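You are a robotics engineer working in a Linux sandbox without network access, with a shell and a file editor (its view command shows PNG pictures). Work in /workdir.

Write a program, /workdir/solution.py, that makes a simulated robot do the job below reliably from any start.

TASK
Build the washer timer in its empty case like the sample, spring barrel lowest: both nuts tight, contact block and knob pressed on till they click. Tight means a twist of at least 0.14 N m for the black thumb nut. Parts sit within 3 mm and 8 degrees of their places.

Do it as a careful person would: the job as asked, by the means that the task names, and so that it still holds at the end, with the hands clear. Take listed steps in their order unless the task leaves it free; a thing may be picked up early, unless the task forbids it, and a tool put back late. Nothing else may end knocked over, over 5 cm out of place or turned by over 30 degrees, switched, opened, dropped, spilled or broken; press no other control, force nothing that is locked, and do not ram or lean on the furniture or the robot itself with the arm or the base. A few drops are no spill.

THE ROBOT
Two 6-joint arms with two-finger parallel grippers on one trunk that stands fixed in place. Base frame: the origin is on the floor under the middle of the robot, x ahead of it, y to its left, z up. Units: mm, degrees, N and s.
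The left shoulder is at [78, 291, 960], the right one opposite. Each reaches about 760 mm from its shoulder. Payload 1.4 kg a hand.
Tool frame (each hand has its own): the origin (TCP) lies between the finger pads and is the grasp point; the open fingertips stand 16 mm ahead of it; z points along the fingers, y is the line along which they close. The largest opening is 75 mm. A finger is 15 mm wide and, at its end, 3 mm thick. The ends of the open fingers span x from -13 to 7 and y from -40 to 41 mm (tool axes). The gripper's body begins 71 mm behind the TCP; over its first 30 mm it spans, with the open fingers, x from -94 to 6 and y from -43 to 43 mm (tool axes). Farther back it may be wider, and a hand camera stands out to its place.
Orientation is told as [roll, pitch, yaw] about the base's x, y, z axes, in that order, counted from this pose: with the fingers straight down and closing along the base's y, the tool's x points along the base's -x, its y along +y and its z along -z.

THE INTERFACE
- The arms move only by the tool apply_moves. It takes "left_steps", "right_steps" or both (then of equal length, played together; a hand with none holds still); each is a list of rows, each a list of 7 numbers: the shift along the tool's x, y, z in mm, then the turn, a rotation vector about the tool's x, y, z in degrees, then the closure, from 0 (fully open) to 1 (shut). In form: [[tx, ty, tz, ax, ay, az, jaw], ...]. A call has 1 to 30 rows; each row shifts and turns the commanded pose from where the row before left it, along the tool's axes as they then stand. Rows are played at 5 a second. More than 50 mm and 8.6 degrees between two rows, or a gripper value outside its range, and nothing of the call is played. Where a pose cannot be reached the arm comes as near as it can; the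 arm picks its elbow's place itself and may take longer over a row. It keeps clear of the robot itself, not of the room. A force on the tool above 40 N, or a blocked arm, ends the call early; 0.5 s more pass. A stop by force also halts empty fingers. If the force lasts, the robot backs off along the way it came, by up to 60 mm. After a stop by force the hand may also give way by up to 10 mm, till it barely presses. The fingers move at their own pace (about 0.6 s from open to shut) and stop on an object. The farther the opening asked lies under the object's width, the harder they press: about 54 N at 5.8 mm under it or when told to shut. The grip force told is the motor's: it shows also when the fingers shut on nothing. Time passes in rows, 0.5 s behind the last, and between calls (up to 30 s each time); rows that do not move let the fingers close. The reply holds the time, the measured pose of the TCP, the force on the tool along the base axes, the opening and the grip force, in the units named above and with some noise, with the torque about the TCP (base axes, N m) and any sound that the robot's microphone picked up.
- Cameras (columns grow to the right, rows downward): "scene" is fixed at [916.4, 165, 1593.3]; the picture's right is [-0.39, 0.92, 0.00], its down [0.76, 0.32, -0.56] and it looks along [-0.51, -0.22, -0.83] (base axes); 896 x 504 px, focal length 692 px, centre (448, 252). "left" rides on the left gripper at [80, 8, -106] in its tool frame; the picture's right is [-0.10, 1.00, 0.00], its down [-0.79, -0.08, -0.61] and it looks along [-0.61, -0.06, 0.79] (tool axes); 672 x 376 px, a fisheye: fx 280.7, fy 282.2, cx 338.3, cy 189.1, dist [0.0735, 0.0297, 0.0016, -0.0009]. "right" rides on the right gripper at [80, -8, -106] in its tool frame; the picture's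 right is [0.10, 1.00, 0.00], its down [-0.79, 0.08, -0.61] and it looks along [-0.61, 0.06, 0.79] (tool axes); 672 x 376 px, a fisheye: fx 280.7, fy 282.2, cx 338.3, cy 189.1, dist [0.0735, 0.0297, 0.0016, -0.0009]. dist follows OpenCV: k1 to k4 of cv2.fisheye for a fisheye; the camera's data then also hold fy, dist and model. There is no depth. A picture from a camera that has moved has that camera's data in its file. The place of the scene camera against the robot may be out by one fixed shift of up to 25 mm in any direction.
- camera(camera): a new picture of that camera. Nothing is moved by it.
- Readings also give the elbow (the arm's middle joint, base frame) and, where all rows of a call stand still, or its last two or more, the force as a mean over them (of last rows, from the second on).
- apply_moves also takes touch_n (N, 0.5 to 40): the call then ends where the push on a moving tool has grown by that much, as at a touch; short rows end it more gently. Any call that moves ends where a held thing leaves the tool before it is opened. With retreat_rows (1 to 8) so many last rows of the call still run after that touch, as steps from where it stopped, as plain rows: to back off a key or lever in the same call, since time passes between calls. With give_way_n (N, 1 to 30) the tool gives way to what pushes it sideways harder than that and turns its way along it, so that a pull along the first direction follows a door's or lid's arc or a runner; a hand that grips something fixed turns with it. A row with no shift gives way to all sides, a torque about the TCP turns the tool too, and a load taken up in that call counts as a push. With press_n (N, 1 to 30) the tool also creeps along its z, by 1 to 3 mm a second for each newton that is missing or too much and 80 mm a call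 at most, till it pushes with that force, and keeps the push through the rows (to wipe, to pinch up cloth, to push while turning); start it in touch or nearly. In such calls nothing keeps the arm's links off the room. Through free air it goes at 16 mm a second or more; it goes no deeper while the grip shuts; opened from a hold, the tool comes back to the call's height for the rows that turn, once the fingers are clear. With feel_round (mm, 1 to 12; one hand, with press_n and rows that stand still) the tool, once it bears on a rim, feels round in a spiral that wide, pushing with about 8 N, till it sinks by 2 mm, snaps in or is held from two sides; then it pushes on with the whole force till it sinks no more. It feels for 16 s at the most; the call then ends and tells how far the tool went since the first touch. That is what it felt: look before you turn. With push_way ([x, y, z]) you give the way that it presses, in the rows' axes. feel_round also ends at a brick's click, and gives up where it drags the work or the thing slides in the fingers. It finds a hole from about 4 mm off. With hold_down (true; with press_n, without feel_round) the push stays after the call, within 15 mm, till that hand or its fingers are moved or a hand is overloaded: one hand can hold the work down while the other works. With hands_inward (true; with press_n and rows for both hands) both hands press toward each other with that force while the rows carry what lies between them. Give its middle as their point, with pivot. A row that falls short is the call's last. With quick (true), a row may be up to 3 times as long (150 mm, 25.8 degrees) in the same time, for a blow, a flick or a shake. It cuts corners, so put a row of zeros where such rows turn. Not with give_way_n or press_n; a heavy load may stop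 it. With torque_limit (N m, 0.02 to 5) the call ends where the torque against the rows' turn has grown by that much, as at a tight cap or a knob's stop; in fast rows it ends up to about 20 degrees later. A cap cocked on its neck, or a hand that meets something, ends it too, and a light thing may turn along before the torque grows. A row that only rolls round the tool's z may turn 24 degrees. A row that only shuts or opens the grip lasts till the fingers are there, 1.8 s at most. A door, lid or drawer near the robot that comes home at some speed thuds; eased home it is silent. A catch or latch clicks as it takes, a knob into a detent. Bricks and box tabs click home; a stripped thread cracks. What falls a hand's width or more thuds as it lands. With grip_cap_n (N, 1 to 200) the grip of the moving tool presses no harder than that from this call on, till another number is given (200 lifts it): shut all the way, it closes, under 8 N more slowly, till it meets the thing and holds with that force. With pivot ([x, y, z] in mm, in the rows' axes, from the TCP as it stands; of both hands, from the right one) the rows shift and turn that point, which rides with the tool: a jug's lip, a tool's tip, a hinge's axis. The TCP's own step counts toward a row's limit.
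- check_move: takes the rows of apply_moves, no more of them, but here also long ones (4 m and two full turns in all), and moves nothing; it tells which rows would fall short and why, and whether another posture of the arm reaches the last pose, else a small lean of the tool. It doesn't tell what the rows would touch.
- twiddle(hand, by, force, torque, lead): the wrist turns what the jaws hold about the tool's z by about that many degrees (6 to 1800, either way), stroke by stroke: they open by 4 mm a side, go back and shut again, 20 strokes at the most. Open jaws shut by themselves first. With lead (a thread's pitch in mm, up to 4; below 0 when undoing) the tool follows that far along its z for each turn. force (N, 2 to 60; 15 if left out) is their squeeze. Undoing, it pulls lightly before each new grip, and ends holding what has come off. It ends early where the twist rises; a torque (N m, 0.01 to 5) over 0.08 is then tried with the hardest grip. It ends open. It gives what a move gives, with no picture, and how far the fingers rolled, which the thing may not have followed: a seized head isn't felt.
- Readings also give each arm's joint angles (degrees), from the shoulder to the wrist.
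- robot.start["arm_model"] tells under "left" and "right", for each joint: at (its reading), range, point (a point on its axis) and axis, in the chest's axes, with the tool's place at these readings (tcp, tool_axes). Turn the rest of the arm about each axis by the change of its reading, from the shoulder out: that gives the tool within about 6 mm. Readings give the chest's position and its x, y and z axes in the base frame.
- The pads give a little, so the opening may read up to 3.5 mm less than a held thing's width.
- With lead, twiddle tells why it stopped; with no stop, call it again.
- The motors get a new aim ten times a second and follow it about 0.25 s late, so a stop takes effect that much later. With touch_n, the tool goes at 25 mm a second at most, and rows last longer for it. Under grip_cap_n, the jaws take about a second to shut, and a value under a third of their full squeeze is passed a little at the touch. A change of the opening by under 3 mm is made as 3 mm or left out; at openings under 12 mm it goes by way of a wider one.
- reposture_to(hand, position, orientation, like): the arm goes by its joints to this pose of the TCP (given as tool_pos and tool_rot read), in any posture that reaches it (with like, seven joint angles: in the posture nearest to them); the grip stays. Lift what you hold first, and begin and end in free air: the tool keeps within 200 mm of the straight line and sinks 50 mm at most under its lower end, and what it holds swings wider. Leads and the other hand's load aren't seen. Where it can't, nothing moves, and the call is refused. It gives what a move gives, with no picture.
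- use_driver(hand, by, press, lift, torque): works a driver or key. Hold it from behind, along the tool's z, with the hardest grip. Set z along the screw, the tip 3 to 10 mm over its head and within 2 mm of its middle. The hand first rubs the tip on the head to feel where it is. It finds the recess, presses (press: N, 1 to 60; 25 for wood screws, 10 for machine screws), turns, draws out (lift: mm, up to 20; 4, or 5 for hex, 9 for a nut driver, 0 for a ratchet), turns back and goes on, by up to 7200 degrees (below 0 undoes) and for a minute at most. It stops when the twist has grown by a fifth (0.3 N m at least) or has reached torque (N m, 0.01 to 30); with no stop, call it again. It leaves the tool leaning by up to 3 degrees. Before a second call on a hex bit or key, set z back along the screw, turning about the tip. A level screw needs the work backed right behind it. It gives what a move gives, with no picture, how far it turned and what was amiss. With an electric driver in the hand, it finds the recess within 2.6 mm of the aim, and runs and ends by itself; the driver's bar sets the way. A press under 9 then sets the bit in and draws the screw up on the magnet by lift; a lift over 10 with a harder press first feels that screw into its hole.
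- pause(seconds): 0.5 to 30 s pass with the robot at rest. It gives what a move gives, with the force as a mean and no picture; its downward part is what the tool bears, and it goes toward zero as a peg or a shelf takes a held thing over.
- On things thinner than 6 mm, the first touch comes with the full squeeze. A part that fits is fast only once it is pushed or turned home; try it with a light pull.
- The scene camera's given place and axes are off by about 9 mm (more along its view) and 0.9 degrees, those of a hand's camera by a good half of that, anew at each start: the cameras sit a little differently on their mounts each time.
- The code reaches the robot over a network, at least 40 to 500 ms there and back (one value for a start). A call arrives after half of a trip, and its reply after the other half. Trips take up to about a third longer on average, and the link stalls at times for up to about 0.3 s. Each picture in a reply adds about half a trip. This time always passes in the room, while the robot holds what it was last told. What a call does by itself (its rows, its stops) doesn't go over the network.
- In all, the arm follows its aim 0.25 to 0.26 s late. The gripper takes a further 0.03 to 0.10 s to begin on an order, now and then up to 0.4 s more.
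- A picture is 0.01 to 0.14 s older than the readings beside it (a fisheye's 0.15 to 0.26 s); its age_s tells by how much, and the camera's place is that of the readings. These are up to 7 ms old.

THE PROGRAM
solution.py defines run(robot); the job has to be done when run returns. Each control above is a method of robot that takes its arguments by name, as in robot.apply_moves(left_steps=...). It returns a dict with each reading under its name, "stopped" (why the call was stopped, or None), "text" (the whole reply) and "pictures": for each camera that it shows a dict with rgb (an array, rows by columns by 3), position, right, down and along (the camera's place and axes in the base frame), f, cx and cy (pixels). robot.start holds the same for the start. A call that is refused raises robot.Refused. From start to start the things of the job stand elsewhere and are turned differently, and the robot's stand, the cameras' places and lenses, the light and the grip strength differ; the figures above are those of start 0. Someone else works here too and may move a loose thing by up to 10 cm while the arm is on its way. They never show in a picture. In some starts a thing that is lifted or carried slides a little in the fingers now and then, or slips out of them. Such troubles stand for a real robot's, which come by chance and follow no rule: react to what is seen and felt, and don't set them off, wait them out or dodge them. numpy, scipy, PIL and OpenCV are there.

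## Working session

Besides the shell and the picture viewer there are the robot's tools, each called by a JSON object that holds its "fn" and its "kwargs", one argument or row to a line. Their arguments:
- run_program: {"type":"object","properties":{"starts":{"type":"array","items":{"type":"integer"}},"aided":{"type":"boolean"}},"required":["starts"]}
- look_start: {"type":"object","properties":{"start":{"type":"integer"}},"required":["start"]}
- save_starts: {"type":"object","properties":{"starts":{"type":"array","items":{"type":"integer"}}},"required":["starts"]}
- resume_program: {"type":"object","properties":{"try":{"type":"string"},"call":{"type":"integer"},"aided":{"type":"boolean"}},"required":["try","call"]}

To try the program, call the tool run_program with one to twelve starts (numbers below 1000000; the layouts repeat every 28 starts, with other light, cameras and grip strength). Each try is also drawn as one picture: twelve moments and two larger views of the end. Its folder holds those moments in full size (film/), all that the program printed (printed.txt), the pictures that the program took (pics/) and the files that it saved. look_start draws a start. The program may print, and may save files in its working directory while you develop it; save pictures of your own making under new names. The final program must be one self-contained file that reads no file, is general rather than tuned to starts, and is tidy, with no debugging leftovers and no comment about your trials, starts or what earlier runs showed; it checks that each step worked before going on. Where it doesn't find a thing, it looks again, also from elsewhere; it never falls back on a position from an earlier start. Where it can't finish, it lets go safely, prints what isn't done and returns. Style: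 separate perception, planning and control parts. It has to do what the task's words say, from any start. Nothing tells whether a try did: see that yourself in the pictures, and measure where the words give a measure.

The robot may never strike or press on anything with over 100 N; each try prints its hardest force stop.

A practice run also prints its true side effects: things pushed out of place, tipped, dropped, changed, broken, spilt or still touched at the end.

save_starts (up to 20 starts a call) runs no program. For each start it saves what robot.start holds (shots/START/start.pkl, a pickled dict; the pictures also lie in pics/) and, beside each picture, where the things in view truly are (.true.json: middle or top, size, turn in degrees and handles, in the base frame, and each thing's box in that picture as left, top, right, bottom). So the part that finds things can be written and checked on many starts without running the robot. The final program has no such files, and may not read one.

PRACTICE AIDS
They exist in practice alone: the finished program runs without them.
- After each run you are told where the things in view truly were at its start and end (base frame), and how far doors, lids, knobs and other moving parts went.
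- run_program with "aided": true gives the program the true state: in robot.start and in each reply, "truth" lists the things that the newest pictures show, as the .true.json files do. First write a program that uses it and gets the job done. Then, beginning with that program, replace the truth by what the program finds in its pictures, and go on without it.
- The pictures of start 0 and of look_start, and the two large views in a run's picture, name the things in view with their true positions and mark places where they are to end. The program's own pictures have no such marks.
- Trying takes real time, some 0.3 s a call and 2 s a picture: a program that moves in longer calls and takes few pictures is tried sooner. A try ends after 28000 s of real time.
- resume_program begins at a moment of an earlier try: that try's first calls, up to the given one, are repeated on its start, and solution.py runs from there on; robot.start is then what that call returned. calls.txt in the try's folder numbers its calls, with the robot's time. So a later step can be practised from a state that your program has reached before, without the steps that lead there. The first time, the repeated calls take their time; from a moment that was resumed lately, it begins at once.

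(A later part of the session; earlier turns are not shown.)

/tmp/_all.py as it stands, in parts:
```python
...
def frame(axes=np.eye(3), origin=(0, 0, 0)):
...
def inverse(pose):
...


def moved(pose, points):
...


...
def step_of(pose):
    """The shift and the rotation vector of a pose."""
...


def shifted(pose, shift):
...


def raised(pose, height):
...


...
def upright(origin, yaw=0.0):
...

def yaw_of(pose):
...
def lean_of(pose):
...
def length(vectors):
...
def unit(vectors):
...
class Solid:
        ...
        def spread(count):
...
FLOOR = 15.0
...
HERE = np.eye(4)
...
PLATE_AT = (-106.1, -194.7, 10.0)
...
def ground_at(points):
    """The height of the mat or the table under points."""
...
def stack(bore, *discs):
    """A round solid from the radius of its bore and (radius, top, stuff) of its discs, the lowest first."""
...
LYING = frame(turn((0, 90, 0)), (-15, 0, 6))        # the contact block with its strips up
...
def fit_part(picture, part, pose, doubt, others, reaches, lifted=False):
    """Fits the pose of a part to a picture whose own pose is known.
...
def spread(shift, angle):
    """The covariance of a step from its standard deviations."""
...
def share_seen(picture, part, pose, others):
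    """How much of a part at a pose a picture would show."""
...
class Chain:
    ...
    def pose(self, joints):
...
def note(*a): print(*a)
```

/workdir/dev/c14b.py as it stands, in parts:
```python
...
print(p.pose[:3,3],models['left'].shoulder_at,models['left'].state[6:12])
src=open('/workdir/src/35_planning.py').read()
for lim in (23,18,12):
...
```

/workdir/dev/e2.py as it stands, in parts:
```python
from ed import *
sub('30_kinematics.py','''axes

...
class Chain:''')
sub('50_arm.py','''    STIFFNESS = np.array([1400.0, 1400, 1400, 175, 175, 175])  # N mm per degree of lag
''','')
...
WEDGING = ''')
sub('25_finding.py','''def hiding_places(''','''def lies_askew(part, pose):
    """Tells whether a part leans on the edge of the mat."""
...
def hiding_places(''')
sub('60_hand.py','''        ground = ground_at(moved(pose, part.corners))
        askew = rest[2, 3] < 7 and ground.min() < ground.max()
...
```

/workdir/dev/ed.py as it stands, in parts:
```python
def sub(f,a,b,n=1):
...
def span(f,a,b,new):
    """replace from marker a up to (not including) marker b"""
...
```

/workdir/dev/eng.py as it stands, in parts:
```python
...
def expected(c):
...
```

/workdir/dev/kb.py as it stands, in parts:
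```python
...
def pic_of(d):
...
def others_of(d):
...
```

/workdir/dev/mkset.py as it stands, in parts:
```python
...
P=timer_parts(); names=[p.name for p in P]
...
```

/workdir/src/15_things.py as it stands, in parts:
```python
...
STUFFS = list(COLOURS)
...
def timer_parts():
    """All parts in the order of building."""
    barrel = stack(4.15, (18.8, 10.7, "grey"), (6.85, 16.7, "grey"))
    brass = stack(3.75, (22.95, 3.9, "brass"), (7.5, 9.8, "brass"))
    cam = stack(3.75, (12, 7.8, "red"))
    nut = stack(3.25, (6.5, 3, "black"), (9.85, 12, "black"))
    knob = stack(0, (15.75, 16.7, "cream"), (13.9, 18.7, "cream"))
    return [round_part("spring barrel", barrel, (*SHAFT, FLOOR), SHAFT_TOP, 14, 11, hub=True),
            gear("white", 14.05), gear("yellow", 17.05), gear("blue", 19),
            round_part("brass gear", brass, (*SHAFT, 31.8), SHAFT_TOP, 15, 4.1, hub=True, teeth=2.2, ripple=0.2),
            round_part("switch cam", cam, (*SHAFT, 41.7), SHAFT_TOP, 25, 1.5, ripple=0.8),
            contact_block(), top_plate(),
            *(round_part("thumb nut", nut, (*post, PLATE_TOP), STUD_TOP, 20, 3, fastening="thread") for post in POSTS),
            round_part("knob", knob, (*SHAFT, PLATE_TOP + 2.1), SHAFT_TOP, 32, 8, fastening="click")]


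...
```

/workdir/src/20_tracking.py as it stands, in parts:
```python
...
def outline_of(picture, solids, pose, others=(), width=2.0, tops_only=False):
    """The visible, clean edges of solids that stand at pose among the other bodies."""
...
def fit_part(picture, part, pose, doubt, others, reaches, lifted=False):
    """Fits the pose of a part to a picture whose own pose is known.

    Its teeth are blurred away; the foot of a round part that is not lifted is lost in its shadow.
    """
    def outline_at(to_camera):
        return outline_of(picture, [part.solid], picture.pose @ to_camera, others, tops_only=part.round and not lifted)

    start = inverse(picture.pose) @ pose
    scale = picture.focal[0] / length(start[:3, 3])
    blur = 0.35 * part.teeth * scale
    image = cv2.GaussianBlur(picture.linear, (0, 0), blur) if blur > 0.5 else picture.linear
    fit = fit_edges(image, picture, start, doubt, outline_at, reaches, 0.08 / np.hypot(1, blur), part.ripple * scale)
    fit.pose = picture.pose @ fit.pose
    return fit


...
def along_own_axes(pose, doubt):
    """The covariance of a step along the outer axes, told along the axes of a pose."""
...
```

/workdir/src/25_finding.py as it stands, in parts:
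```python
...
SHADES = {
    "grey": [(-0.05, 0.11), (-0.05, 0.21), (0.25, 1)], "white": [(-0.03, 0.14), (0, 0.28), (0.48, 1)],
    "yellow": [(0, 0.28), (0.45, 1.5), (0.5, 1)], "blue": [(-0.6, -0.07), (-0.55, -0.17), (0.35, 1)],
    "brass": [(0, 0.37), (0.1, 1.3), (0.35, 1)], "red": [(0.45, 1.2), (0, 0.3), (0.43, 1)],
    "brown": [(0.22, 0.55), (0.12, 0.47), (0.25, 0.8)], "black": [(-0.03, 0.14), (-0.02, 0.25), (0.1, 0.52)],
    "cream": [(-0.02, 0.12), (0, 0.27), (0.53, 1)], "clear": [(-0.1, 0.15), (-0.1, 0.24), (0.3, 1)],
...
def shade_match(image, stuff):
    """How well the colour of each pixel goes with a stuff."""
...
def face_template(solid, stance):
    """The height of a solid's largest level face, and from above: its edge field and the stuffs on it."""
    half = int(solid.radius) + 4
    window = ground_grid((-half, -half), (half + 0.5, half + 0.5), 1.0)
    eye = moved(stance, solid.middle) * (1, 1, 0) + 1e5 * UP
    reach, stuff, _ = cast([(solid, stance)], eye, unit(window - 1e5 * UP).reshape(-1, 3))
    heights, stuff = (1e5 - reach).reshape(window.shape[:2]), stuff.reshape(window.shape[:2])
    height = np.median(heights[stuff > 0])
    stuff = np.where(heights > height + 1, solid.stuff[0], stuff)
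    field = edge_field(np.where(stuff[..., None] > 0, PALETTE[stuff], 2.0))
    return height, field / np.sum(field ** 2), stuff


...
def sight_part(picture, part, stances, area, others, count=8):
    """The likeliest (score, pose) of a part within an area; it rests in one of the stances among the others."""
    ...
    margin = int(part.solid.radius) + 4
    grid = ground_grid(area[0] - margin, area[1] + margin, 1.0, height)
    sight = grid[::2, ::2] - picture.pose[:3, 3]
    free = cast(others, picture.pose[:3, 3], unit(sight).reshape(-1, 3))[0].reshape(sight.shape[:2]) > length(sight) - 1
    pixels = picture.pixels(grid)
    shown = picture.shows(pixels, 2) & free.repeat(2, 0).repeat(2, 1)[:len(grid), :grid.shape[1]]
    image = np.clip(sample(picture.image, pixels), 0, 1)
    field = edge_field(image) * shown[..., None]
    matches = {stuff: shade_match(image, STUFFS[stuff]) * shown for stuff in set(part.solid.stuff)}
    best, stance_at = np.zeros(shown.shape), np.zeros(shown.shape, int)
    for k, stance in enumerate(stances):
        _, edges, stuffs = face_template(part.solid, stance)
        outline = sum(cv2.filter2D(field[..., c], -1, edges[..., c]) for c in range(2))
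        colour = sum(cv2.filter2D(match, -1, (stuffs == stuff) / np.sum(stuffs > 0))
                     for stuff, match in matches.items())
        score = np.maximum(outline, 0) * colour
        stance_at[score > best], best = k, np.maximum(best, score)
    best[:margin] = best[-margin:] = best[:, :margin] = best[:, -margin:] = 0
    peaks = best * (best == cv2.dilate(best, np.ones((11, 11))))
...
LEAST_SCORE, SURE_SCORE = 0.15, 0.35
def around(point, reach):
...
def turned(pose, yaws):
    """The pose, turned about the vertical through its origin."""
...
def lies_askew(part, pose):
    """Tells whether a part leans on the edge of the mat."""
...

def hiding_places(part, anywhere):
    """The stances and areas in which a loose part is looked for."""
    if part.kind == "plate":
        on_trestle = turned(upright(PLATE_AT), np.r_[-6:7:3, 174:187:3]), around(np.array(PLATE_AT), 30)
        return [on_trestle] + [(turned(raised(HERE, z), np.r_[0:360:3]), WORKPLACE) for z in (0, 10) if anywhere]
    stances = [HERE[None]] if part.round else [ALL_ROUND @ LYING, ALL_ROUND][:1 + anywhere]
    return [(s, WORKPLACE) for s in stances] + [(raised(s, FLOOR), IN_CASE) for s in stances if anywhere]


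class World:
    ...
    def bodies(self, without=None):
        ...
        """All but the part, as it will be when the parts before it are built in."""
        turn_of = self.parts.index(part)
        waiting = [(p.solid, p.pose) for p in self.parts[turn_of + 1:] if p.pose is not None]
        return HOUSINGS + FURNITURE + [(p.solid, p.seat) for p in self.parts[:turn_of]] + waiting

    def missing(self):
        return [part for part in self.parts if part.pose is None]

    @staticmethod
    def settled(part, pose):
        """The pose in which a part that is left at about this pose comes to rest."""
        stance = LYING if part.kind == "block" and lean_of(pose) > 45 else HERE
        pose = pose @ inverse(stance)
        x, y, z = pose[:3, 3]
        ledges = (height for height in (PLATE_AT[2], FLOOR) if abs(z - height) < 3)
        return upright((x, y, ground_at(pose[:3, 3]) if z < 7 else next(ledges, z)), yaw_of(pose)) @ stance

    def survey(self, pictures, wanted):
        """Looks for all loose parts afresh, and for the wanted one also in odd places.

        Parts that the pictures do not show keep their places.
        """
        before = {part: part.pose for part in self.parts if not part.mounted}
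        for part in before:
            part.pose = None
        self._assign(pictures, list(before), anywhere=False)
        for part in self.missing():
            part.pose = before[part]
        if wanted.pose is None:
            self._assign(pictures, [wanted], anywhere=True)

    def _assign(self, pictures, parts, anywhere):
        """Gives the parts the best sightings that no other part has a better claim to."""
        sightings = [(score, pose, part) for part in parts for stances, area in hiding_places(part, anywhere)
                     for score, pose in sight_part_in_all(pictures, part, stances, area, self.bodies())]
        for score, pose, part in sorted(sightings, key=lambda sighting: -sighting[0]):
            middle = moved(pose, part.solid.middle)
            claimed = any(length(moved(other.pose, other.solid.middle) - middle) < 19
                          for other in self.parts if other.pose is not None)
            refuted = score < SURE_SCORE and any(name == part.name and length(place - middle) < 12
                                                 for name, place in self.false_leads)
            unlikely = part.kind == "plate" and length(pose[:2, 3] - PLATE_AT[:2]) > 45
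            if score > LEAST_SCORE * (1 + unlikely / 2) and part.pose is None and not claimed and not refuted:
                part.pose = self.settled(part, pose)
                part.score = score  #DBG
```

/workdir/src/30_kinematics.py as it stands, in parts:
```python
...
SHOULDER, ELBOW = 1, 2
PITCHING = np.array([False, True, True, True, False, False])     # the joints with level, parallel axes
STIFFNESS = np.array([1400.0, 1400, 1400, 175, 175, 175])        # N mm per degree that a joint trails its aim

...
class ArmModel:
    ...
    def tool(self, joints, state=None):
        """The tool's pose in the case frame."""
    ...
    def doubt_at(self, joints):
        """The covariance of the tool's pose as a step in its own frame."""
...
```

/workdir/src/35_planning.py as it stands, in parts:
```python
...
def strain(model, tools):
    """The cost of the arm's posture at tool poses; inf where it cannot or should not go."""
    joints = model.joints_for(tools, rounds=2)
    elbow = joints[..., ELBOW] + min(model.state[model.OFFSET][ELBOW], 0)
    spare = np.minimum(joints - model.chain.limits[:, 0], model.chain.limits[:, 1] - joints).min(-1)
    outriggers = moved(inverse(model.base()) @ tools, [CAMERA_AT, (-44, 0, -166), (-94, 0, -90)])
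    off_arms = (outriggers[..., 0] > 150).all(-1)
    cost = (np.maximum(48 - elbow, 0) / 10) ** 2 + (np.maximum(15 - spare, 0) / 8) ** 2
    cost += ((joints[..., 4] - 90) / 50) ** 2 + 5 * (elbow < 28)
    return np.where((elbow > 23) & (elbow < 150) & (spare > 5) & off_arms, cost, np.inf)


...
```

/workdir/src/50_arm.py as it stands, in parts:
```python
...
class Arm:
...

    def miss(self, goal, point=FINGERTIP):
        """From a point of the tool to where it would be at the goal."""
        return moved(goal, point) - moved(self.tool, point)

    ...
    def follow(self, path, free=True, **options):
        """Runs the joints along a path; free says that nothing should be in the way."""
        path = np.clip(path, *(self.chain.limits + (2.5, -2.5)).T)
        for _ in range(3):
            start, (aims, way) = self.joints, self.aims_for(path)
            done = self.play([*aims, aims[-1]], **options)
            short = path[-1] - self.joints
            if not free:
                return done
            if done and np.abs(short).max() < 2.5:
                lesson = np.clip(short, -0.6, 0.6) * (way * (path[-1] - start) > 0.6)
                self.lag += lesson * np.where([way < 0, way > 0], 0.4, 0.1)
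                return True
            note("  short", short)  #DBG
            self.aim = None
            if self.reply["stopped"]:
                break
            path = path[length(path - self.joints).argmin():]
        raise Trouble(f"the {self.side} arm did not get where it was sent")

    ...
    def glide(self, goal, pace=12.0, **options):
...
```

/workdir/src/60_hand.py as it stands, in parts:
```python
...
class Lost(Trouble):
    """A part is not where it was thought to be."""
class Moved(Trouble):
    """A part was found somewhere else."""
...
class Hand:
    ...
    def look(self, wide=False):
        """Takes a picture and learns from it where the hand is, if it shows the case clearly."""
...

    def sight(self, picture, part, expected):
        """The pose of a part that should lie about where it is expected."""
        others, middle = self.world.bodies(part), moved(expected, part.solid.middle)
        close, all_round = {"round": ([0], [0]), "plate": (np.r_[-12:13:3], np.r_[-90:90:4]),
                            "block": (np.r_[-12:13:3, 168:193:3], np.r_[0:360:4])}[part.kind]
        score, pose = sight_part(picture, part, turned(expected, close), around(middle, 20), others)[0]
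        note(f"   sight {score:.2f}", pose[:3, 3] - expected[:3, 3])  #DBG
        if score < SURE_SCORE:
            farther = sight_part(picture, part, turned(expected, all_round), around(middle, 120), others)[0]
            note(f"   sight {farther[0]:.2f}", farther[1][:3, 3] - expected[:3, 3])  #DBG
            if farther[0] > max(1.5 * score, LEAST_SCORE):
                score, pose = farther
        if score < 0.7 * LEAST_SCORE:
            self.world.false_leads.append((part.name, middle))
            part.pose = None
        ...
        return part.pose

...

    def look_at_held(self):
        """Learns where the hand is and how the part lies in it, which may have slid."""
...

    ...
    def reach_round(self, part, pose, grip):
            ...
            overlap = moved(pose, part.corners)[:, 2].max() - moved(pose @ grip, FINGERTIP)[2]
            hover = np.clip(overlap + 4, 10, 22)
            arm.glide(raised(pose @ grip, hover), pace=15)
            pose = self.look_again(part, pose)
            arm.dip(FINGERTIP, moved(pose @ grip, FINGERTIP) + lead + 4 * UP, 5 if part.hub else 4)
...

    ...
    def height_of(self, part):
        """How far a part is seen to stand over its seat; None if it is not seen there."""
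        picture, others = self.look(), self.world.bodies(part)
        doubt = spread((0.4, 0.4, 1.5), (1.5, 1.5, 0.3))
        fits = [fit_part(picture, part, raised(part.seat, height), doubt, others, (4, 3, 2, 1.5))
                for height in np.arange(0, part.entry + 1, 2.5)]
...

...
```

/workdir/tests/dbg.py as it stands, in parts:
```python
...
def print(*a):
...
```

```bash
cd /workdir/dev && (python3 mkset.py "spring barrel,switch cam" /tmp/set_a.pkl; python3 mkset.py "white gear,yellow gear,blue gear,brass gear" /tmp/set_b.pkl) && cat > kb4.py <<'E'
exec(open('kb.py').read().split("if __name__")[0])
P[10].solid=stack(0,(15.85,16.7,'cream'),(14.0,18.8,'cream'),(10.1,19.0,'steel'))
import collections
res=collections.defaultdict(list)
for d in D:
    if d['held'] or d['truth'] is None or d['truth'][1]>2: continue
    pic=pic_of(d); t=d['truth'][0]; z=float(ground_at(t)); part=P[d['k']]; O=others_of(d)
    if length((d['was']-t)[:2])>8: continue
    ah=unit((t-pic.pose[:3,3])*(1,1,0)); el=np.degrees(np.arcsin(-unit(t-pic.pose[:3,3])[2]))
    if share_seen(pic,part,upright((*t[:2],z)),O)<0.6: continue
    for mode in ('tops','all'):
        MODE=mode; r=[]
        for off in (0,-4,4):
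            st=upright((*(d['was']+off*ah)[:2],z))
            f=fit_part(pic,part,st,spread((4,4,0.25),(0.5,0.5,0.01)),O,(6,4,3,2,1.5))
            r.append(((f.pose[:3,3]-t)@ah,f.support))
        r=np.array(r); k=(r[:,1]*(1.1,1,1)).argmax()
        res[part.name,0 if el<22 else 1 if el<36 else 2,mode].append((*r[0],*r[k]))
for key in sorted(res):
    r=np.array(res[key]); 
    print(key,len(r),' | '.join(f'bias {np.median(e):5.2f} sd {e.std():.2f} >2.5 {np.sum(np.abs(e)>2.5)} sup {s.mean():.2f} q10 {np.quantile(s,.1):.2f}' for e,s in (r.T[:2],r.T[2:])))
E
(python3 kb4.py /tmp/set_knob.pkl; python3 kb4.py /tmp/set_nut.pkl;  python3 kb4.py /tmp/set_a.pkl) > /tmp/o1 2>&1 & cd /workdir/dev; python3 kb4.py /tmp/set_b.pkl > /tmp/o2 2>&1; wait; cat /tmp/o1 /tmp/o2
```

```text
256
583
('knob', 1, 'all') 20 bias  1.06 sd 2.30 >2.5 4 sup 0.49 q10 0.29 | bias  0.95 sd 0.71 >2.5 0 sup 0.53 q10 0.45
('knob', 1, 'tops') 20 bias  1.48 sd 2.27 >2.5 4 sup 0.51 q10 0.30 | bias  1.43 sd 1.54 >2.5 1 sup 0.55 q10 0.43
('knob', 2, 'all') 60 bias  0.20 sd 0.73 >2.5 0 sup 0.63 q10 0.45 | bias  0.20 sd 0.73 >2.5 0 sup 0.63 q10 0.45
('knob', 2, 'tops') 60 bias  0.24 sd 0.75 >2.5 0 sup 0.71 q10 0.54 | bias  0.24 sd 0.75 >2.5 0 sup 0.71 q10 0.54
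('thumb nut', 0, 'all') 9 bias -0.16 sd 1.82 >2.5 1 sup 0.66 q10 0.53 | bias -0.16 sd 1.82 >2.5 1 sup 0.66 q10 0.53
('thumb nut', 0, 'tops') 9 bias  0.46 sd 1.35 >2.5 1 sup 0.78 q10 0.58 | bias  0.13 sd 2.03 >2.5 1 sup 0.79 q10 0.60
('thumb nut', 1, 'all') 40 bias  0.10 sd 0.97 >2.5 0 sup 0.66 q10 0.42 | bias  0.10 sd 0.97 >2.5 0 sup 0.66 q10 0.42
('thumb nut', 1, 'tops') 40 bias  0.01 sd 0.98 >2.5 0 sup 0.72 q10 0.47 | bias  0.01 sd 0.98 >2.5 0 sup 0.72 q10 0.47
('thumb nut', 2, 'all') 130 bias -0.05 sd 0.90 >2.5 1 sup 0.64 q10 0.21 | bias -0.07 sd 0.90 >2.5 1 sup 0.64 q10 0.21
('thumb nut', 2, 'tops') 130 bias -0.11 sd 0.92 >2.5 1 sup 0.63 q10 0.24 | bias -0.11 sd 0.93 >2.5 1 sup 0.63 q10 0.24
('spring barrel', 1, 'all') 15 bias  0.47 sd 0.46 >2.5 0 sup 0.66 q10 0.54 | bias  0.47 sd 0.46 >2.5 0 sup 0.66 q10 0.54
('spring barrel', 1, 'tops') 15 bias  0.54 sd 0.56 >2.5 0 sup 0.76 q10 0.64 | bias  0.54 sd 0.56 >2.5 0 sup 0.76 q10 0.64
('spring barrel', 2, 'all') 64 bias  0.48 sd 0.67 >2.5 1 sup 0.82 q10 0.66 | bias  0.48 sd 0.67 >2.5 1 sup 0.82 q10 0.66
('spring barrel', 2, 'tops') 64 bias  0.47 sd 0.77 >2.5 2 sup 0.84 q10 0.68 | bias  0.47 sd 0.77 >2.5 2 sup 0.84 q10 0.68
('switch cam', 1, 'all') 21 bias -0.37 sd 0.59 >2.5 0 sup 0.88 q10 0.77 | bias -0.37 sd 0.59 >2.5 0 sup 0.88 q10 0.77
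('switch cam', 1, 'tops') 21 bias -0.07 sd 0.49 >2.5 0 sup 0.98 q10 0.94 | bias -0.07 sd 0.49 >2.5 0 sup 0.98 q10 0.94
('switch cam', 2, 'all') 48 bias  0.03 sd 0.82 >2.5 0 sup 0.93 q10 0.86 | bias  0.03 sd 0.82 >2.5 0 sup 0.93 q10 0.86
('switch cam', 2, 'tops') 48 bias  0.11 sd 0.83 >2.5 0 sup 0.97 q10 0.93 | bias  0.11 sd 0.83 >2.5 0 sup 0.97 q10 0.93
('blue gear', 0, 'all') 5 bias -1.41 sd 1.02 >2.5 0 sup 0.86 q10 0.82 | bias -1.41 sd 1.02 >2.5 0 sup 0.86 q10 0.82
('blue gear', 0, 'tops') 5 bias -0.29 sd 1.07 >2.5 0 sup 0.83 q10 0.78 | bias -0.29 sd 1.07 >2.5 0 sup 0.83 q10 0.78
('blue gear', 1, 'all') 18 bias -0.73 sd 0.86 >2.5 0 sup 0.80 q10 0.68 | bias -0.73 sd 0.86 >2.5 0 sup 0.80 q10 0.68
('blue gear', 1, 'tops') 18 bias -0.23 sd 0.87 >2.5 0 sup 0.80 q10 0.64 | bias -0.23 sd 0.87 >2.5 0 sup 0.80 q10 0.64
('blue gear', 2, 'all') 78 bias -0.29 sd 1.33 >2.5 6 sup 0.88 q10 0.68 | bias -0.26 sd 1.00 >2.5 4 sup 0.89 q10 0.73
('blue gear', 2, 'tops') 78 bias -0.18 sd 1.33 >2.5 5 sup 0.90 q10 0.70 | bias -0.17 sd 0.99 >2.5 3 sup 0.91 q10 0.75
('brass gear', 1, 'all') 16 bias  0.81 sd 0.83 >2.5 0 sup 0.79 q10 0.68 | bias  0.81 sd 0.83 >2.5 0 sup 0.79 q10 0.68
('brass gear', 1, 'tops') 16 bias  0.83 sd 0.80 >2.5 0 sup 0.94 q10 0.84 | bias  0.83 sd 0.80 >2.5 0 sup 0.94 q10 0.84
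('brass gear', 2, 'all') 67 bias  0.23 sd 0.75 >2.5 0 sup 0.80 q10 0.73 | bias  0.23 sd 0.75 >2.5 0 sup 0.80 q10 0.73
('brass gear', 2, 'tops') 67 bias  0.25 sd 0.75 >2.5 0 sup 0.90 q10 0.79 | bias  0.25 sd 0.75 >2.5 0 sup 0.90 q10 0.79
('white gear', 0, 'all') 7 bias  1.50 sd 2.76 >2.5 3 sup 0.77 q10 0.68 | bias  1.50 sd 2.76 >2.5 3 sup 0.77 q10 0.68
('white gear', 0, 'tops') 7 bias  1.88 sd 2.88 >2.5 3 sup 0.87 q10 0.79 | bias  1.88 sd 2.88 >2.5 3 sup 0.87 q10 0.79
('white gear', 1, 'all') 37 bias  0.26 sd 1.29 >2.5 3 sup 0.74 q10 0.62 | bias  0.26 sd 1.29 >2.5 3 sup 0.74 q10 0.62
('white gear', 1, 'tops') 37 bias  0.50 sd 1.30 >2.5 3 sup 0.87 q10 0.78 | bias  0.50 sd 1.30 >2.5 3 sup 0.87 q10 0.78
('white gear', 2, 'all') 34 bias  0.21 sd 1.13 >2.5 2 sup 0.78 q10 0.63 | bias  0.21 sd 1.13 >2.5 2 sup 0.78 q10 0.63
('white gear', 2, 'tops') 34 bias  0.23 sd 1.13 >2.5 2 sup 0.90 q10 0.75 | bias  0.23 sd 1.13 >2.5 2 sup 0.90 q10 0.75
('yellow gear', 0, 'all') 4 bias -1.63 sd 0.75 >2.5 0 sup 0.71 q10 0.69 | bias -1.63 sd 0.75 >2.5 0 sup 0.71 q10 0.69
('yellow gear', 0, 'tops') 4 bias -1.40 sd 0.74 >2.5 0 sup 0.92 q10 0.90 | bias -1.40 sd 0.74 >2.5 0 sup 0.92 q10 0.90
('yellow gear', 1, 'all') 25 bias -0.14 sd 0.59 >2.5 0 sup 0.81 q10 0.75 | bias -0.14 sd 0.59 >2.5 0 sup 0.81 q10 0.75
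('yellow gear', 1, 'tops') 25 bias  0.06 sd 0.61 >2.5 0 sup 0.89 q10 0.81 | bias  0.06 sd 0.61 >2.5 0 sup 0.89 q10 0.81
('yellow gear', 2, 'all') 46 bias  0.37 sd 0.66 >2.5 0 sup 0.84 q10 0.71 | bias  0.37 sd 0.66 >2.5 0 sup 0.84 q10 0.71
('yellow gear', 2, 'tops') 46 bias  0.47 sd 0.65 >2.5 1 sup 0.92 q10 0.83 | bias  0.47 sd 0.65 >2.5 1 sup 0.92 q10 0.83
```

```bash
cd /workdir/dev && cat > sc.py <<'E'
import glob,re,collections,sys,numpy as np
R=collections.defaultdict(list)
for f in sum((glob.glob(f'/workdir/runs/{r}_*/notes.txt') for r in sys.argv[1:]),[]):
    cur=None; prev=None
    for l in open(f):
        m=re.match(r'(\d+)\|\d+ == (.*?) (PULL|left|right)',l)
        if m: cur=m.group(2)
        m=re.match(r'(\d+)\|\d+\s+sight ([\d.]+)',l)
        if m and m.group(1)!=prev: R[cur].append((float(m.group(2)),f.split('/')[-2][-2:],int(m.group(1)))); prev=m.group(1)
for k,v in R.items(): print(k,len(v),'median',np.median([x[0] for x in v]),sorted(v)[:7])
E
python3 sc.py 025 026 027; cat dr.py | head -30; python3 dr.py 025 026 027
```

```text
spring barrel 39 median 0.66 [(0.05, '41', 35), (0.25, '43', 35), (0.34, '57', 35), (0.54, '61', 35), (0.55, '63', 35), (0.55, '71', 57), (0.56, '65', 35)]
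white gear 59 median 0.42 [(0.0, '71', 82), (0.03, '63', 57), (0.09, '62', 55), (0.09, '63', 63), (0.16, '60', 97), (0.18, '43', 150), (0.18, '60', 65)]
yellow gear 39 median 0.7 [(0.0, '51', 82), (0.0, '91', 94), (0.36, '65', 85), (0.42, '69', 75), (0.46, '81', 76), (0.51, '44', 85), (0.52, '56', 86)]
blue gear 40 median 0.7 [(0.0, '63', 155), (0.11, '63', 123), (0.11, '63', 222), (0.17, '63', 286), (0.21, '63', 254), (0.43, '57', 97), (0.46, '91', 115)]
brass gear 41 median 0.78 [(0.0, '61', 114), (0.12, '40', 135), (0.38, '68', 129), (0.44, '57', 116), (0.52, '40', 153), (0.59, '42', 121), (0.62, '68', 163)]
switch cam 34 median 0.62 [(0.38, '61', 136), (0.47, '60', 180), (0.48, '46', 232), (0.52, '51', 148), (0.53, '42', 140), (0.53, '70', 162), (0.56, '64', 131)]
contact block 108 median 0.405 [(0.25, '51', 233), (0.27, '50', 181), (0.27, '62', 207), (0.27, '65', 202), (0.3, '61', 376), (0.31, '41', 323), (0.31, '60', 250)]
top plate 63 median 0.41 [(0.06, '56', 273), (0.13, '60', 337), (0.13, '62', 290), (0.14, '60', 306), (0.17, '89', 231), (0.19, '57', 400), (0.19, '89', 254)]
thumb nut 153 median 0.43 [(0.01, '82', 353), (0.04, '42', 1052), (0.05, '42', 288), (0.09, '40', 922), (0.09, '41', 799), (0.1, '41', 655), (0.1, '41', 865)]
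knob 34 median 0.56 [(0.17, '62', 720), (0.18, '83', 624), (0.32, '60', 668), (0.34, '58', 526), (0.36, '89', 737), (0.36, '89', 749), (0.41, '62', 690)]
exec(open('/workdir/dev/tr.py').read().split("if __name__")[0])
import re
for d in sorted(sum((glob.glob(f'/workdir/runs/{a}*') for a in sys.argv[1:]),[])):
    notes=open(d+'/notes.txt').read().split('\n'); L=None; cur=None
    for k,l in enumerate(notes):
        m=re.match(r'(\d+)\|\d+ == (.*?) (left|right|PULL) \S+ (\[.*?\])',l)
        if m: cur=m
        if 'left the tool' in l and not any('stroke' in x for x in notes[k:k+3]):
            run=d.split('/')[-1]; L=L or load(run); S=case_truth(L,int(run.split('start')[1])); n=int(l.split('|')[0]); r=L['log'][n-1][2]
            tip=moved(S@read_pose(r,cur[3]),FINGERTIP); after=None
            for e in L['log'][n:n+40]:
                ts=[t for t in e[2].get('truth',[]) if cur[2] in t['name']]
                if e[0]=='camera' and ts: after=[(moved(S,t['centre']).round().tolist(),t.get('tilt')) for t in ts]; break
            print(run,n,cur[2],'from',cur[4],re.search(r'row \d+',l)[0],'of',len(L['log'][n-1][1].get(cur[3]+'_steps',[])),'tip',tip.round(),'->',after)
025_start41 633 thumb nut from [-147.0 -87.0 0.0] row 11 of 14 tip [-148.  -68.   43.] -> [([-0.0, -59.0, 63.0], 0), ([-0.0, 61.0, 68.0], 0)]
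025_start43 160 white gear from [27.0 424.5 -3.0] row 5 of 5 tip [ 29. 424.  32.] -> [([31.0, 421.0, 4.0], 0)]
026_start66 129 brass gear from [-48.0 167.0 0.0] row 9 of 14 tip [-2. 68. 94.] -> [([-11.0, 115.0, 5.0], 0)]
027_start69 154 switch cam from [-19.0 96.0 0.0] row 6 of 11 tip [-7. 45. 90.] -> [([-14.0, 121.0, 13.0], 90)]
027_start83 134 brass gear from [-17.0 345.0 -3.0] row 5 of 5 tip [-23. 341.  26.] -> [([-16.0, 342.0, 2.0], 0)]
027_start83 277 top plate from [-106.1 -193.7 10.0] row 5 of 5 tip [-108. -125.   30.] -> [([-94.0, -194.0, 12.0], 0)]
027_start89 46 spring barrel from [-75.0 387.0 -3.0] row 13 of 27 tip [-14. 175.  86.] -> [([-26.0, 233.0, 8.0], 0)]
027_start89 279 top plate from [-10.0 130.0 0.0] row 5 of 5 tip [-28. 124.  36.] -> [([-11.0, 123.0, 2.0], 0)]
```

```bash
cd /workdir/dev && cat > e1.py <<'E'
from ed import *
# knob model
sub('15_things.py','knob = stack(0, (15.75, 16.7, "cream"), (13.9, 18.7, "cream"))','knob = stack(0, (15.85, 16.7, "cream"), (14, 18.8, "cream"), (10.1, 19, "steel"))')
sub('25_finding.py','''    stuff = np.where(heights > height + 1, solid.stuff[0], stuff)
''','''    stuff = np.where((heights > height + 1) | (stuff == STUFFS.index("steel")), solid.stuff[0], stuff)
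''')
sub('25_finding.py','''    matches = {stuff: shade_match(image, STUFFS[stuff]) * shown for stuff in set(part.solid.stuff)}
''','''    matches = {stuff: shade_match(image, STUFFS[stuff]) * shown for stuff in set(part.solid.stuff)
               if STUFFS[stuff] in SHADES}
''')
sub('20_tracking.py','''    Its teeth are blurred away; the foot of a round part that is not lifted is lost in its shadow.
    """
    def outline_at(to_camera):
        return outline_of(picture, [part.solid], picture.pose @ to_camera, others, tops_only=part.round and not lifted)
''','''    Its teeth are blurred away; the foot of a rippled rim that is not lifted is lost in its shadow.
    """
    def outline_at(to_camera):
        return outline_of(picture, [part.solid], picture.pose @ to_camera, others, tops_only=part.ripple and not lifted)
''')
span('60_hand.py','    def sight(self, picture, part, expected):','    def look_at_held(self):','''    def sight_near(self, picture, part, expected, wide=False):
        """(score, pose) of the best sighting of a part close to an expected pose, or widely around it."""
        yaws = {"round": ([0], [0]), "plate": (np.r_[-12:13:3], np.r_[-90:90:4]),
                "block": (np.r_[-12:13:3, 168:193:3], np.r_[0:360:4])}[part.kind][wide]
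        area = around(moved(expected, part.solid.middle), 120 if wide else 20)
        found = sight_part(picture, part, turned(expected, yaws), area, self.world.bodies(part))[0]
        note(f"   sight {found[0]:.2f}", found[1][:3, 3] - expected[:3, 3])  #DBG
        return found

    def sight(self, picture, part, expected):
        """The pose of a part that should lie about where it is expected."""
        score, pose = self.sight_near(picture, part, expected)
        if score < SURE_SCORE:
            farther = self.sight_near(picture, part, expected, wide=True)
            if farther[0] > max(1.5 * score, LEAST_SCORE):
                score, pose = farther
        if score < 0.7 * LEAST_SCORE:
            self.world.false_leads.append((part.name, moved(expected, part.solid.middle)))
            part.pose = None
            raise Lost(f"the {part.name} is not where it was seen")
        part.pose = self.measure(picture, part, pose).pose
        resting = self.world.settled(part, part.pose)
        step = step_of(inverse(self.world.settled(part, expected)) @ resting)
        if length(step[:3]) > 12 or not part.round and length(step[3:]) > 12:
            part.pose = resting
            raise Moved(f"the {part.name} lies elsewhere")
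        return part.pose

    def measure(self, picture, part, pose):
        """Fits a part that rests on something at about that pose."""
        arm, rest = self.arm, self.world.settled(part, pose)
        askew = lies_askew(part, rest)
        ray = unit(moved(pose, part.solid.middle) - picture.pose[:3, 3])
        start = pose if askew else frame(rest[:3, :3], pose[:3, 3])
        sink = np.sqrt(arm.tool[2, :3] @ arm.model.doubt_at(arm.joints)[:3, :3] @ arm.tool[2, :3])
        if ray[2] < -0.35:      # steep enough to tell the distance from the height of the ground
            start, shifts, tries = shifted(start, ray * (rest - pose)[2, 3] / ray[2]), (4, 4, sink / 2 + askew), 3
        else:
            shifts, tries = 2.5, 1
        lean = 7 if askew else 0.5
        doubt = along_own_axes(start, spread(shifts, (lean, lean, 0.01 if part.round else 3)))
        vague = start[:3, 1] if part.kind == "plate" else unit(ray * (1, 1, 0))
        fits = [fit_part(picture, part, shifted(start, along * vague), doubt, self.world.bodies(part), (6, 4, 3, 2, 1.5))
                for along in (0, -4, 4)[:tries]]
        fit = max(fits, key=lambda fit: fit.support * (1.1 if fit is fits[0] else 1))
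        note(f"   fit {fit.support:.2f}/{fit.count} sink {sink:.1f}", fit.pose[:3, 3] - pose[:3, 3], fit.pose[:3, 3], f"lean {lean_of(fit.pose):.0f} ray {ray[2]:.2f}")  #DBG
        return fit

    def look_again(self, part, pose):
        """Measures a part once more after a short move; one that is hidden or barely shows keeps its pose."""
        seen = inverse(self.arm.tool) @ pose
        picture = self.look()
        share = share_seen(picture, part, pose, self.world.bodies(part))
        fit = self.measure(picture, part, self.arm.tool @ seen)
        if share > 0.4 and fit.support > (0.25 if share > 0.8 else 0.4):
            return fit.pose
        note(f"   unclear {share:.2f}")  #DBG
        score, found = self.sight_near(picture, part, self.world.settled(part, pose))
        if score > LEAST_SCORE and length((found - pose)[:2, 3]) > 5:
            part.pose = self.world.settled(part, found)
            raise Moved(f"the {part.name} has shifted")
        return pose

''')
# far reach
sub('50_arm.py','''            if done and np.abs(short).max() < 2.5:
                lesson = np.clip(short, -0.6, 0.6) * (way * (path[-1] - start) > 0.6)
''','''            if self.slack():
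                short -= short[ELBOW] * UNFOLDING
                way *= ~PITCHING
            if done and np.abs(short).max() < 2.5:
                lesson = np.clip(short, -0.6, 0.6) * (way * (path[-1] - start) > 0.6)
''')
sub('50_arm.py','''    def miss(self, goal''','''    def slack(self):
        """By how many millimetres more the tool's height is unsure; a stretched elbow does not keep to its aim."""
        return float(np.clip(38 - self.joints[ELBOW], 0, 12))

    def miss(self, goal''')
sub('30_kinematics.py','''STIFFNESS = ''','''UNFOLDING = np.array([0, -0.5, 1, -0.5, 0, 0])                   # the motion that changes the reach alone
STIFFNESS = ''')
sub('60_hand.py','''            hover = np.clip(overlap + 4, 10, 22)
            arm.glide(raised(pose @ grip, hover), pace=15)
''','''            hover = np.clip(overlap + 4, 10, 22) + arm.slack()
            arm.glide(raised(pose @ grip, hover), pace=15)
''')
sub('35_planning.py','cost += ((joints[..., 4] - 90) / 50) ** 2 + 5 * (elbow < 28)','cost += ((joints[..., 4] - 90) / 50) ** 2 + 10 * (elbow < 28)')
E
python3 e1.py; cat ed.py; sed -n 95,160p ../src/30_kinematics.py
```

```text
def sub(f,a,b,n=1):
    f='/workdir/src/'+f if '/' not in f else f
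    s=open(f).read(); assert a in s,(f,a); open(f,'w').write(s.replace(a,b) if n==0 else s.replace(a,b,n))
def span(f,a,b,new):
    """replace from marker a up to (not including) marker b"""
    f='/workdir/src/'+f if '/' not in f else f
    s=open(f).read(); i=s.index(a); j=s.index(b,i) if b else len(s); open(f,'w').write(s[:i]+new+s[j:])
        self.seen_at = None

    def _memory(self, joints):
        if self.seen_at is None:
            return np.zeros(joints.shape[:-1])
        return np.exp(-0.5 * (length(joints - self.seen_at) / 25) ** 2 - 0.03)

    def base(self, state=None):
        """The pose of the robot's base in the case frame."""
        step = nudge((self.state if state is None else state)[..., self.STAND])
        return self.stand @ self.shoulder @ step @ inverse(self.shoulder)

    def _errors(self, joints, state=None):
        """The true stand, what is to be added to the joint readings, and the step of the tool."""
        if state is None:
            state = np.tile(self.state, joints.shape[:-1] + (1,))
            state[..., self.LOCAL] *= self._memory(joints)[..., None]
        offset = state[..., self.OFFSET].copy()
        offset[..., 1:5] += state[..., self.SAG] * self.chain.loads(joints)[..., 1:5]
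        return self.base(state), offset, nudge(state[..., self.TOOL] + state[..., self.LOCAL])

    def tool(self, joints, state=None):
        """The tool's pose in the case frame."""
        stand, offset, step = self._errors(joints, state)
        return stand @ self.chain.pose(joints + offset) @ step

    def joints_for(self, poses, rounds=3):
        """The joint readings at which the tool is at the poses."""
        joints = self.chain.at
        for _ in range(rounds):
            stand, offset, step = self._errors(joints)
            joints = self.chain.solve(inverse(stand) @ poses @ inverse(step)) - offset
        return joints

    def _slopes(self, joints, state):
        poses = self.tool(joints, state + np.vstack([np.zeros(28), 1e-3 * np.eye(28)]))
        return poses[0], step_of(inverse(poses[0]) @ poses[1:]).T * 1e3

    def _carried_to(self, joints):
        keep = np.ones(28)
        keep[self.LOCAL] = memory = self._memory(joints)
        doubt = self.doubt * np.outer(keep, keep)
        doubt[self.LOCAL, self.LOCAL] += (1 - memory ** 2) * self.LOCAL_DOUBT
        return self.state * keep, doubt

    def doubt_at(self, joints):
        """The covariance of the tool's pose as a step in its own frame."""
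        state, doubt = self._carried_to(joints)
        slopes = self._slopes(joints, state)[1]
        return slopes @ doubt @ slopes.T

    def learn(self, joints, tool, information, jolt=0.0):
        """Takes in a measured tool pose; the higher the jolt, the more of the error is taken as passing."""
        noise = np.linalg.inv(information + 1e-6 * np.eye(6)) + spread(0.1, 0.04)
        before, doubt = self._carried_to(joints)
        doubt[self.LOCAL, self.LOCAL] += jolt * self.LOCAL_DOUBT
        state = before
        for _ in range(4):
            pose, slopes = self._slopes(joints, state)
            gain = doubt @ slopes.T @ np.linalg.inv(slopes @ doubt @ slopes.T + noise)
            state = before + gain @ (step_of(inverse(pose) @ tool) + slopes @ (state - before))
        doubt = doubt - gain @ slopes @ doubt
        self.state, self.doubt, self.seen_at = state, (doubt + doubt.T) / 2, joints.copy()
```

```bash
cd /workdir/dev && cat > e2.py <<'E'
from ed import *
span('60_hand.py','    def sight_near(self','    def sight(self','')
span('60_hand.py','    def measure(self, picture, part, pose):','    def look_again','''    def measure(self, picture, part, pose):
        arm = self.arm
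        sink = np.sqrt(arm.tool[2, :3] @ arm.model.doubt_at(arm.joints)[:3, :3] @ arm.tool[2, :3])
        return fit_resting(picture, part, pose, sink, self.world.bodies(part))

''')
s=open('/workdir/src/60_hand.py').read()
s=s.replace('self.sight_near(picture, part, expected)','sight_near(picture, part, expected, others)').replace('self.sight_near(picture, part, expected, wide=True)','sight_near(picture, part, expected, others, wide=True)')
s=s.replace('self.sight_near(picture, part, self.world.settled(part, pose))','sight_near(picture, part, settled(part, pose), others)')
s=s.replace('self.world.settled(','settled(')
s=s.replace('''where it is expected."""
''','''where it is expected."""
        others = self.world.bodies(part)
''')
s=s.replace('''        picture = self.look()
        share = share_seen(picture, part, pose, self.world.bodies(part))
''','''        picture, others = self.look(), self.world.bodies(part)
        share = share_seen(picture, part, pose, others)
''')
open('/workdir/src/60_hand.py','w').write(s)
span('25_finding.py','    @staticmethod\n    def settled','    def survey','')
sub('25_finding.py','self.settled(','settled(')
sub('25_finding.py','def hiding_places(','''def settled(part, pose):
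    """The pose in which a part that is left at about this pose comes to rest."""
    stance = LYING if part.kind == "block" and lean_of(pose) > 45 else HERE
    pose = pose @ inverse(stance)
    x, y, z = pose[:3, 3]
    ledges = (height for height in (PLATE_AT[2], FLOOR) if abs(z - height) < 3)
    return upright((x, y, ground_at(pose[:3, 3]) if z < 7 else next(ledges, z)), yaw_of(pose)) @ stance


def sight_near(picture, part, expected, others, wide=False):
    """(score, pose) of the best sighting of a part close to an expected pose, or widely around it."""
    yaws = {"round": ([0], [0]), "plate": (np.r_[-12:13:3], np.r_[-90:90:4]),
            "block": (np.r_[-12:13:3, 168:193:3], np.r_[0:360:4])}[part.kind][wide]
    area = around(moved(expected, part.solid.middle), 120 if wide else 20)
    found = sight_part(picture, part, turned(expected, yaws), area, others)[0]
    note(f"   sight {found[0]:.2f}", found[1][:3, 3] - expected[:3, 3])  #DBG
    return found


def fit_resting(picture, part, pose, sink, others):
    """Fits a part that rests on something at about that pose; sink is the doubt of the camera's height."""
    rest = settled(part, pose)
    askew, ray = lies_askew(part, rest), unit(moved(pose, part.solid.middle) - picture.pose[:3, 3])
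    start, shifts, lean = pose if askew else frame(rest[:3, :3], pose[:3, 3]), 2.5, 7 if askew else 0.5
    if ray[2] < -0.35:      # steep enough to tell the distance from the height of the ground
        start, shifts = shifted(start, ray * (rest - pose)[2, 3] / ray[2]), (4, 4, sink / 2 + askew)
    doubt = along_own_axes(start, spread(shifts, (lean, lean, 0.01 if part.round else 3)))
    vague = start[:3, 1] if part.kind == "plate" else unit(ray * (1, 1, 0))
    fits = [fit_part(picture, part, shifted(start, along * vague), doubt, others, (6, 4, 3, 2, 1.5))
            for along in (0, -4, 4)]
    fit = max(fits, key=lambda fit: fit.support + (0.1 if part.round else 0.02) * (fit is fits[0]))
    note(f"   fit {fit.support:.2f}/{fit.count} sink {sink:.1f}", fit.pose[:3, 3] - pose[:3, 3], fit.pose[:3, 3], f"lean {lean_of(fit.pose):.0f} ray {ray[2]:.2f}")  #DBG
    return fit


def hiding_places(''')
E
python3 e2.py; grep -n "settled" ../src/*.py | cut -c1-150; grep -ln "\.settled" *.py ../tests/*.py
python3 mkset.py "top plate,contact block" /tmp/set_c.pkl
cat > kb5.py <<'E'
exec(open('kb.py').read().split("def variant")[0])
def note(*a): pass
import collections
res=collections.defaultdict(list)
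for d in D:
    if d['held'] or d['truth'] is None: continue
    pic=pic_of(d); t=d['truth'][0]; part=P[d['k']]; O=others_of(d); q=d['shot']['parts'][d['k']]
    if q is None: continue
    st=frame(q[:3,:3],d['was'])
    if length((moved(st,part.solid.middle)-t)[:2])>8 or share_seen(pic,part,st,O)<0.6: continue
    ah=unit((t-pic.pose[:3,3])*(1,1,0)); el=np.degrees(np.arcsin(-unit(t-pic.pose[:3,3])[2]))
    f=fit_resting(pic,part,st,0.4,O)
    e=(moved(f.pose,part.solid.middle)-t)@ah; e0=(moved(frame(q[:3,:3],d['at']),part.solid.middle)-t)@ah
    res[part.name,0 if el<20.5 else 1 if el<36 else 2].append((e0,d['support'],e,f.support))
    if abs(e)>3.2 and abs(e)>abs(e0)+1: print('worse',d['run'],d['n'],part.name,round(el),round(e0,1),round(e,1),d['support'],round(f.support,2))
for key in sorted(res):
    r=np.array(res[key]); 
    print(key,len(r),' | '.join(f'bias {np.median(e):5.2f} sd {e.std():.2f} >2.5 {np.sum(np.abs(e)>2.5)} sup {s.mean():.2f} q10 {np.quantile(s,.1):.2f}' for e,s in (r.T[:2],r.T[2:])))
E
(python3 kb5.py /tmp/set_knob.pkl; python3 kb5.py /tmp/set_nut.pkl;  python3 kb5.py /tmp/set_c.pkl) > /tmp/o1 2>&1 & (python3 kb5.py /tmp/set_b.pkl; python3 kb5.py /tmp/set_a.pkl) > /tmp/o2 2>&1; wait; cat /tmp/o1 /tmp/o2
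```

```text
../src/25_finding.py:240:def settled(part, pose):
../src/25_finding.py:261:    rest = settled(part, pose)
../src/25_finding.py:335:                part.pose = settled(part, pose)
../src/60_hand.py:152:        resting = settled(part, part.pose)
../src/60_hand.py:153:        step = step_of(inverse(settled(part, expected)) @ resting)
../src/60_hand.py:173:        score, found = sight_near(picture, part, settled(part, pose), others)
../src/60_hand.py:175:            part.pose = settled(part, found)
../src/60_hand.py:243:            part.pose = settled(part, pose)
../src/60_hand.py:267:        part.pose = settled(part, shifted(start, pull.way))
../src/60_hand.py:269:        part.pose = settled(part, self.inspect(part, part.pose))
../src/60_hand.py:294:        self.let_go(settled(self.part, raised(self.arm.tool @ self.held, -self.height_over(pose))))
e1.py
e2.py
k2.py
k3.py
k4.py
574
('knob', 1) 23 bias  1.82 sd 3.08 >2.5 11 sup 0.39 q10 0.23 | bias  1.03 sd 0.71 >2.5 0 sup 0.54 q10 0.46
('knob', 2) 70 bias  0.36 sd 0.95 >2.5 2 sup 0.73 q10 0.57 | bias  0.22 sd 0.69 >2.5 0 sup 0.64 q10 0.46
('thumb nut', 0) 5 bias  1.59 sd 12.87 >2.5 1 sup 0.69 q10 0.44 | bias -0.30 sd 1.69 >2.5 2 sup 0.59 q10 0.41
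('thumb nut', 1) 44 bias  0.00 sd 1.90 >2.5 1 sup 0.74 q10 0.45 | bias  0.04 sd 0.93 >2.5 1 sup 0.68 q10 0.43
('thumb nut', 2) 138 bias -0.11 sd 0.91 >2.5 2 sup 0.64 q10 0.26 | bias -0.00 sd 0.90 >2.5 1 sup 0.64 q10 0.23
worse 027_start70 274 top plate 12 -0.5 -4.9 0.71 0.62
worse 027_start89 233 top plate 9 -3.4 -5.9 0.55 0.54
worse 027_start89 243 top plate 8 -3.0 -4.2 0.55 0.54
worse 027_start89 254 top plate 16 -2.2 -4.1 0.53 0.54
worse 026_start57 287 top plate 42 -13.6 -16.5 0.44 0.45
worse 026_start57 304 top plate 42 -14.4 -16.1 0.46 0.45
worse 026_start60 321 top plate 11 -3.0 -13.4 0.49 0.59
worse 026_start60 337 top plate 45 -11.3 -15.4 0.43 0.42
worse 026_start62 290 top plate 60 -7.4 -9.8 0.46 0.44
worse 026_start62 294 top plate 67 -7.7 -10.4 0.53 0.53
('contact block', 0) 15 bias  0.40 sd 0.73 >2.5 0 sup 0.74 q10 0.61 | bias  0.03 sd 0.73 >2.5 0 sup 0.75 q10 0.62
('contact block', 1) 17 bias -0.09 sd 0.64 >2.5 0 sup 0.83 q10 0.76 | bias -0.23 sd 0.62 >2.5 0 sup 0.83 q10 0.76
('contact block', 2) 168 bias  0.32 sd 0.96 >2.5 5 sup 0.89 q10 0.82 | bias  0.28 sd 0.94 >2.5 5 sup 0.89 q10 0.82
('top plate', 0) 30 bias  0.57 sd 3.17 >2.5 12 sup 0.64 q10 0.46 | bias  0.85 sd 3.30 >2.5 6 sup 0.68 q10 0.52
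('top plate', 1) 40 bias -0.23 sd 0.97 >2.5 1 sup 0.75 q10 0.59 | bias -0.17 sd 0.85 >2.5 2 sup 0.76 q10 0.60
('top plate', 2) 57 bias -0.26 sd 3.32 >2.5 7 sup 0.74 q10 0.54 | bias -0.25 sd 4.04 >2.5 7 sup 0.72 q10 0.55
worse 027_start68 72 white gear 30 1.4 3.7 0.94 0.92
worse 026_start56 66 white gear 22 2.3 3.7 1.0 1.0
('blue gear', 0) 4 bias  0.35 sd 1.10 >2.5 0 sup 0.84 q10 0.79 | bias -2.06 sd 0.71 >2.5 1 sup 0.87 q10 0.83
('blue gear', 1) 21 bias -0.25 sd 0.86 >2.5 0 sup 0.80 q10 0.69 | bias -0.27 sd 0.84 >2.5 0 sup 0.80 q10 0.69
('blue gear', 2) 82 bias -0.15 sd 1.52 >2.5 5 sup 0.83 q10 0.50 | bias -0.15 sd 0.97 >2.5 3 sup 0.91 q10 0.75
('brass gear', 1) 20 bias  0.55 sd 1.31 >2.5 1 sup 0.89 q10 0.77 | bias  1.09 sd 0.90 >2.5 1 sup 0.94 q10 0.88
('brass gear', 2) 69 bias  0.26 sd 0.81 >2.5 1 sup 0.90 q10 0.77 | bias  0.31 sd 0.82 >2.5 1 sup 0.90 q10 0.78
('white gear', 0) 7 bias  1.75 sd 0.87 >2.5 1 sup 0.86 q10 0.82 | bias  0.33 sd 0.75 >2.5 0 sup 0.86 q10 0.82
('white gear', 1) 42 bias  0.43 sd 1.04 >2.5 2 sup 0.87 q10 0.77 | bias  0.58 sd 1.38 >2.5 5 sup 0.87 q10 0.77
('white gear', 2) 39 bias  0.35 sd 1.13 >2.5 2 sup 0.90 q10 0.75 | bias  0.27 sd 1.18 >2.5 3 sup 0.90 q10 0.74
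('yellow gear', 0) 3 bias -1.27 sd 0.67 >2.5 0 sup 0.92 q10 0.90 | bias -2.26 sd 0.18 >2.5 1 sup 0.93 q10 0.91
('yellow gear', 1) 26 bias -0.02 sd 0.55 >2.5 0 sup 0.89 q10 0.81 | bias  0.08 sd 0.57 >2.5 0 sup 0.89 q10 0.81
('yellow gear', 2) 49 bias  0.39 sd 0.66 >2.5 1 sup 0.91 q10 0.76 | bias  0.44 sd 0.63 >2.5 1 sup 0.92 q10 0.76
('spring barrel', 1) 15 bias  0.38 sd 0.57 >2.5 0 sup 0.76 q10 0.61 | bias  0.60 sd 0.48 >2.5 0 sup 0.65 q10 0.55
('spring barrel', 2) 64 bias  0.42 sd 0.61 >2.5 0 sup 0.85 q10 0.68 | bias  0.45 sd 0.67 >2.5 1 sup 0.82 q10 0.67
('switch cam', 1) 21 bias -0.01 sd 0.50 >2.5 0 sup 0.97 q10 0.93 | bias -0.05 sd 0.50 >2.5 0 sup 0.97 q10 0.93
('switch cam', 2) 48 bias  0.09 sd 0.88 >2.5 0 sup 0.98 q10 0.94 | bias  0.13 sd 0.83 >2.5 0 sup 0.97 q10 0.94
```

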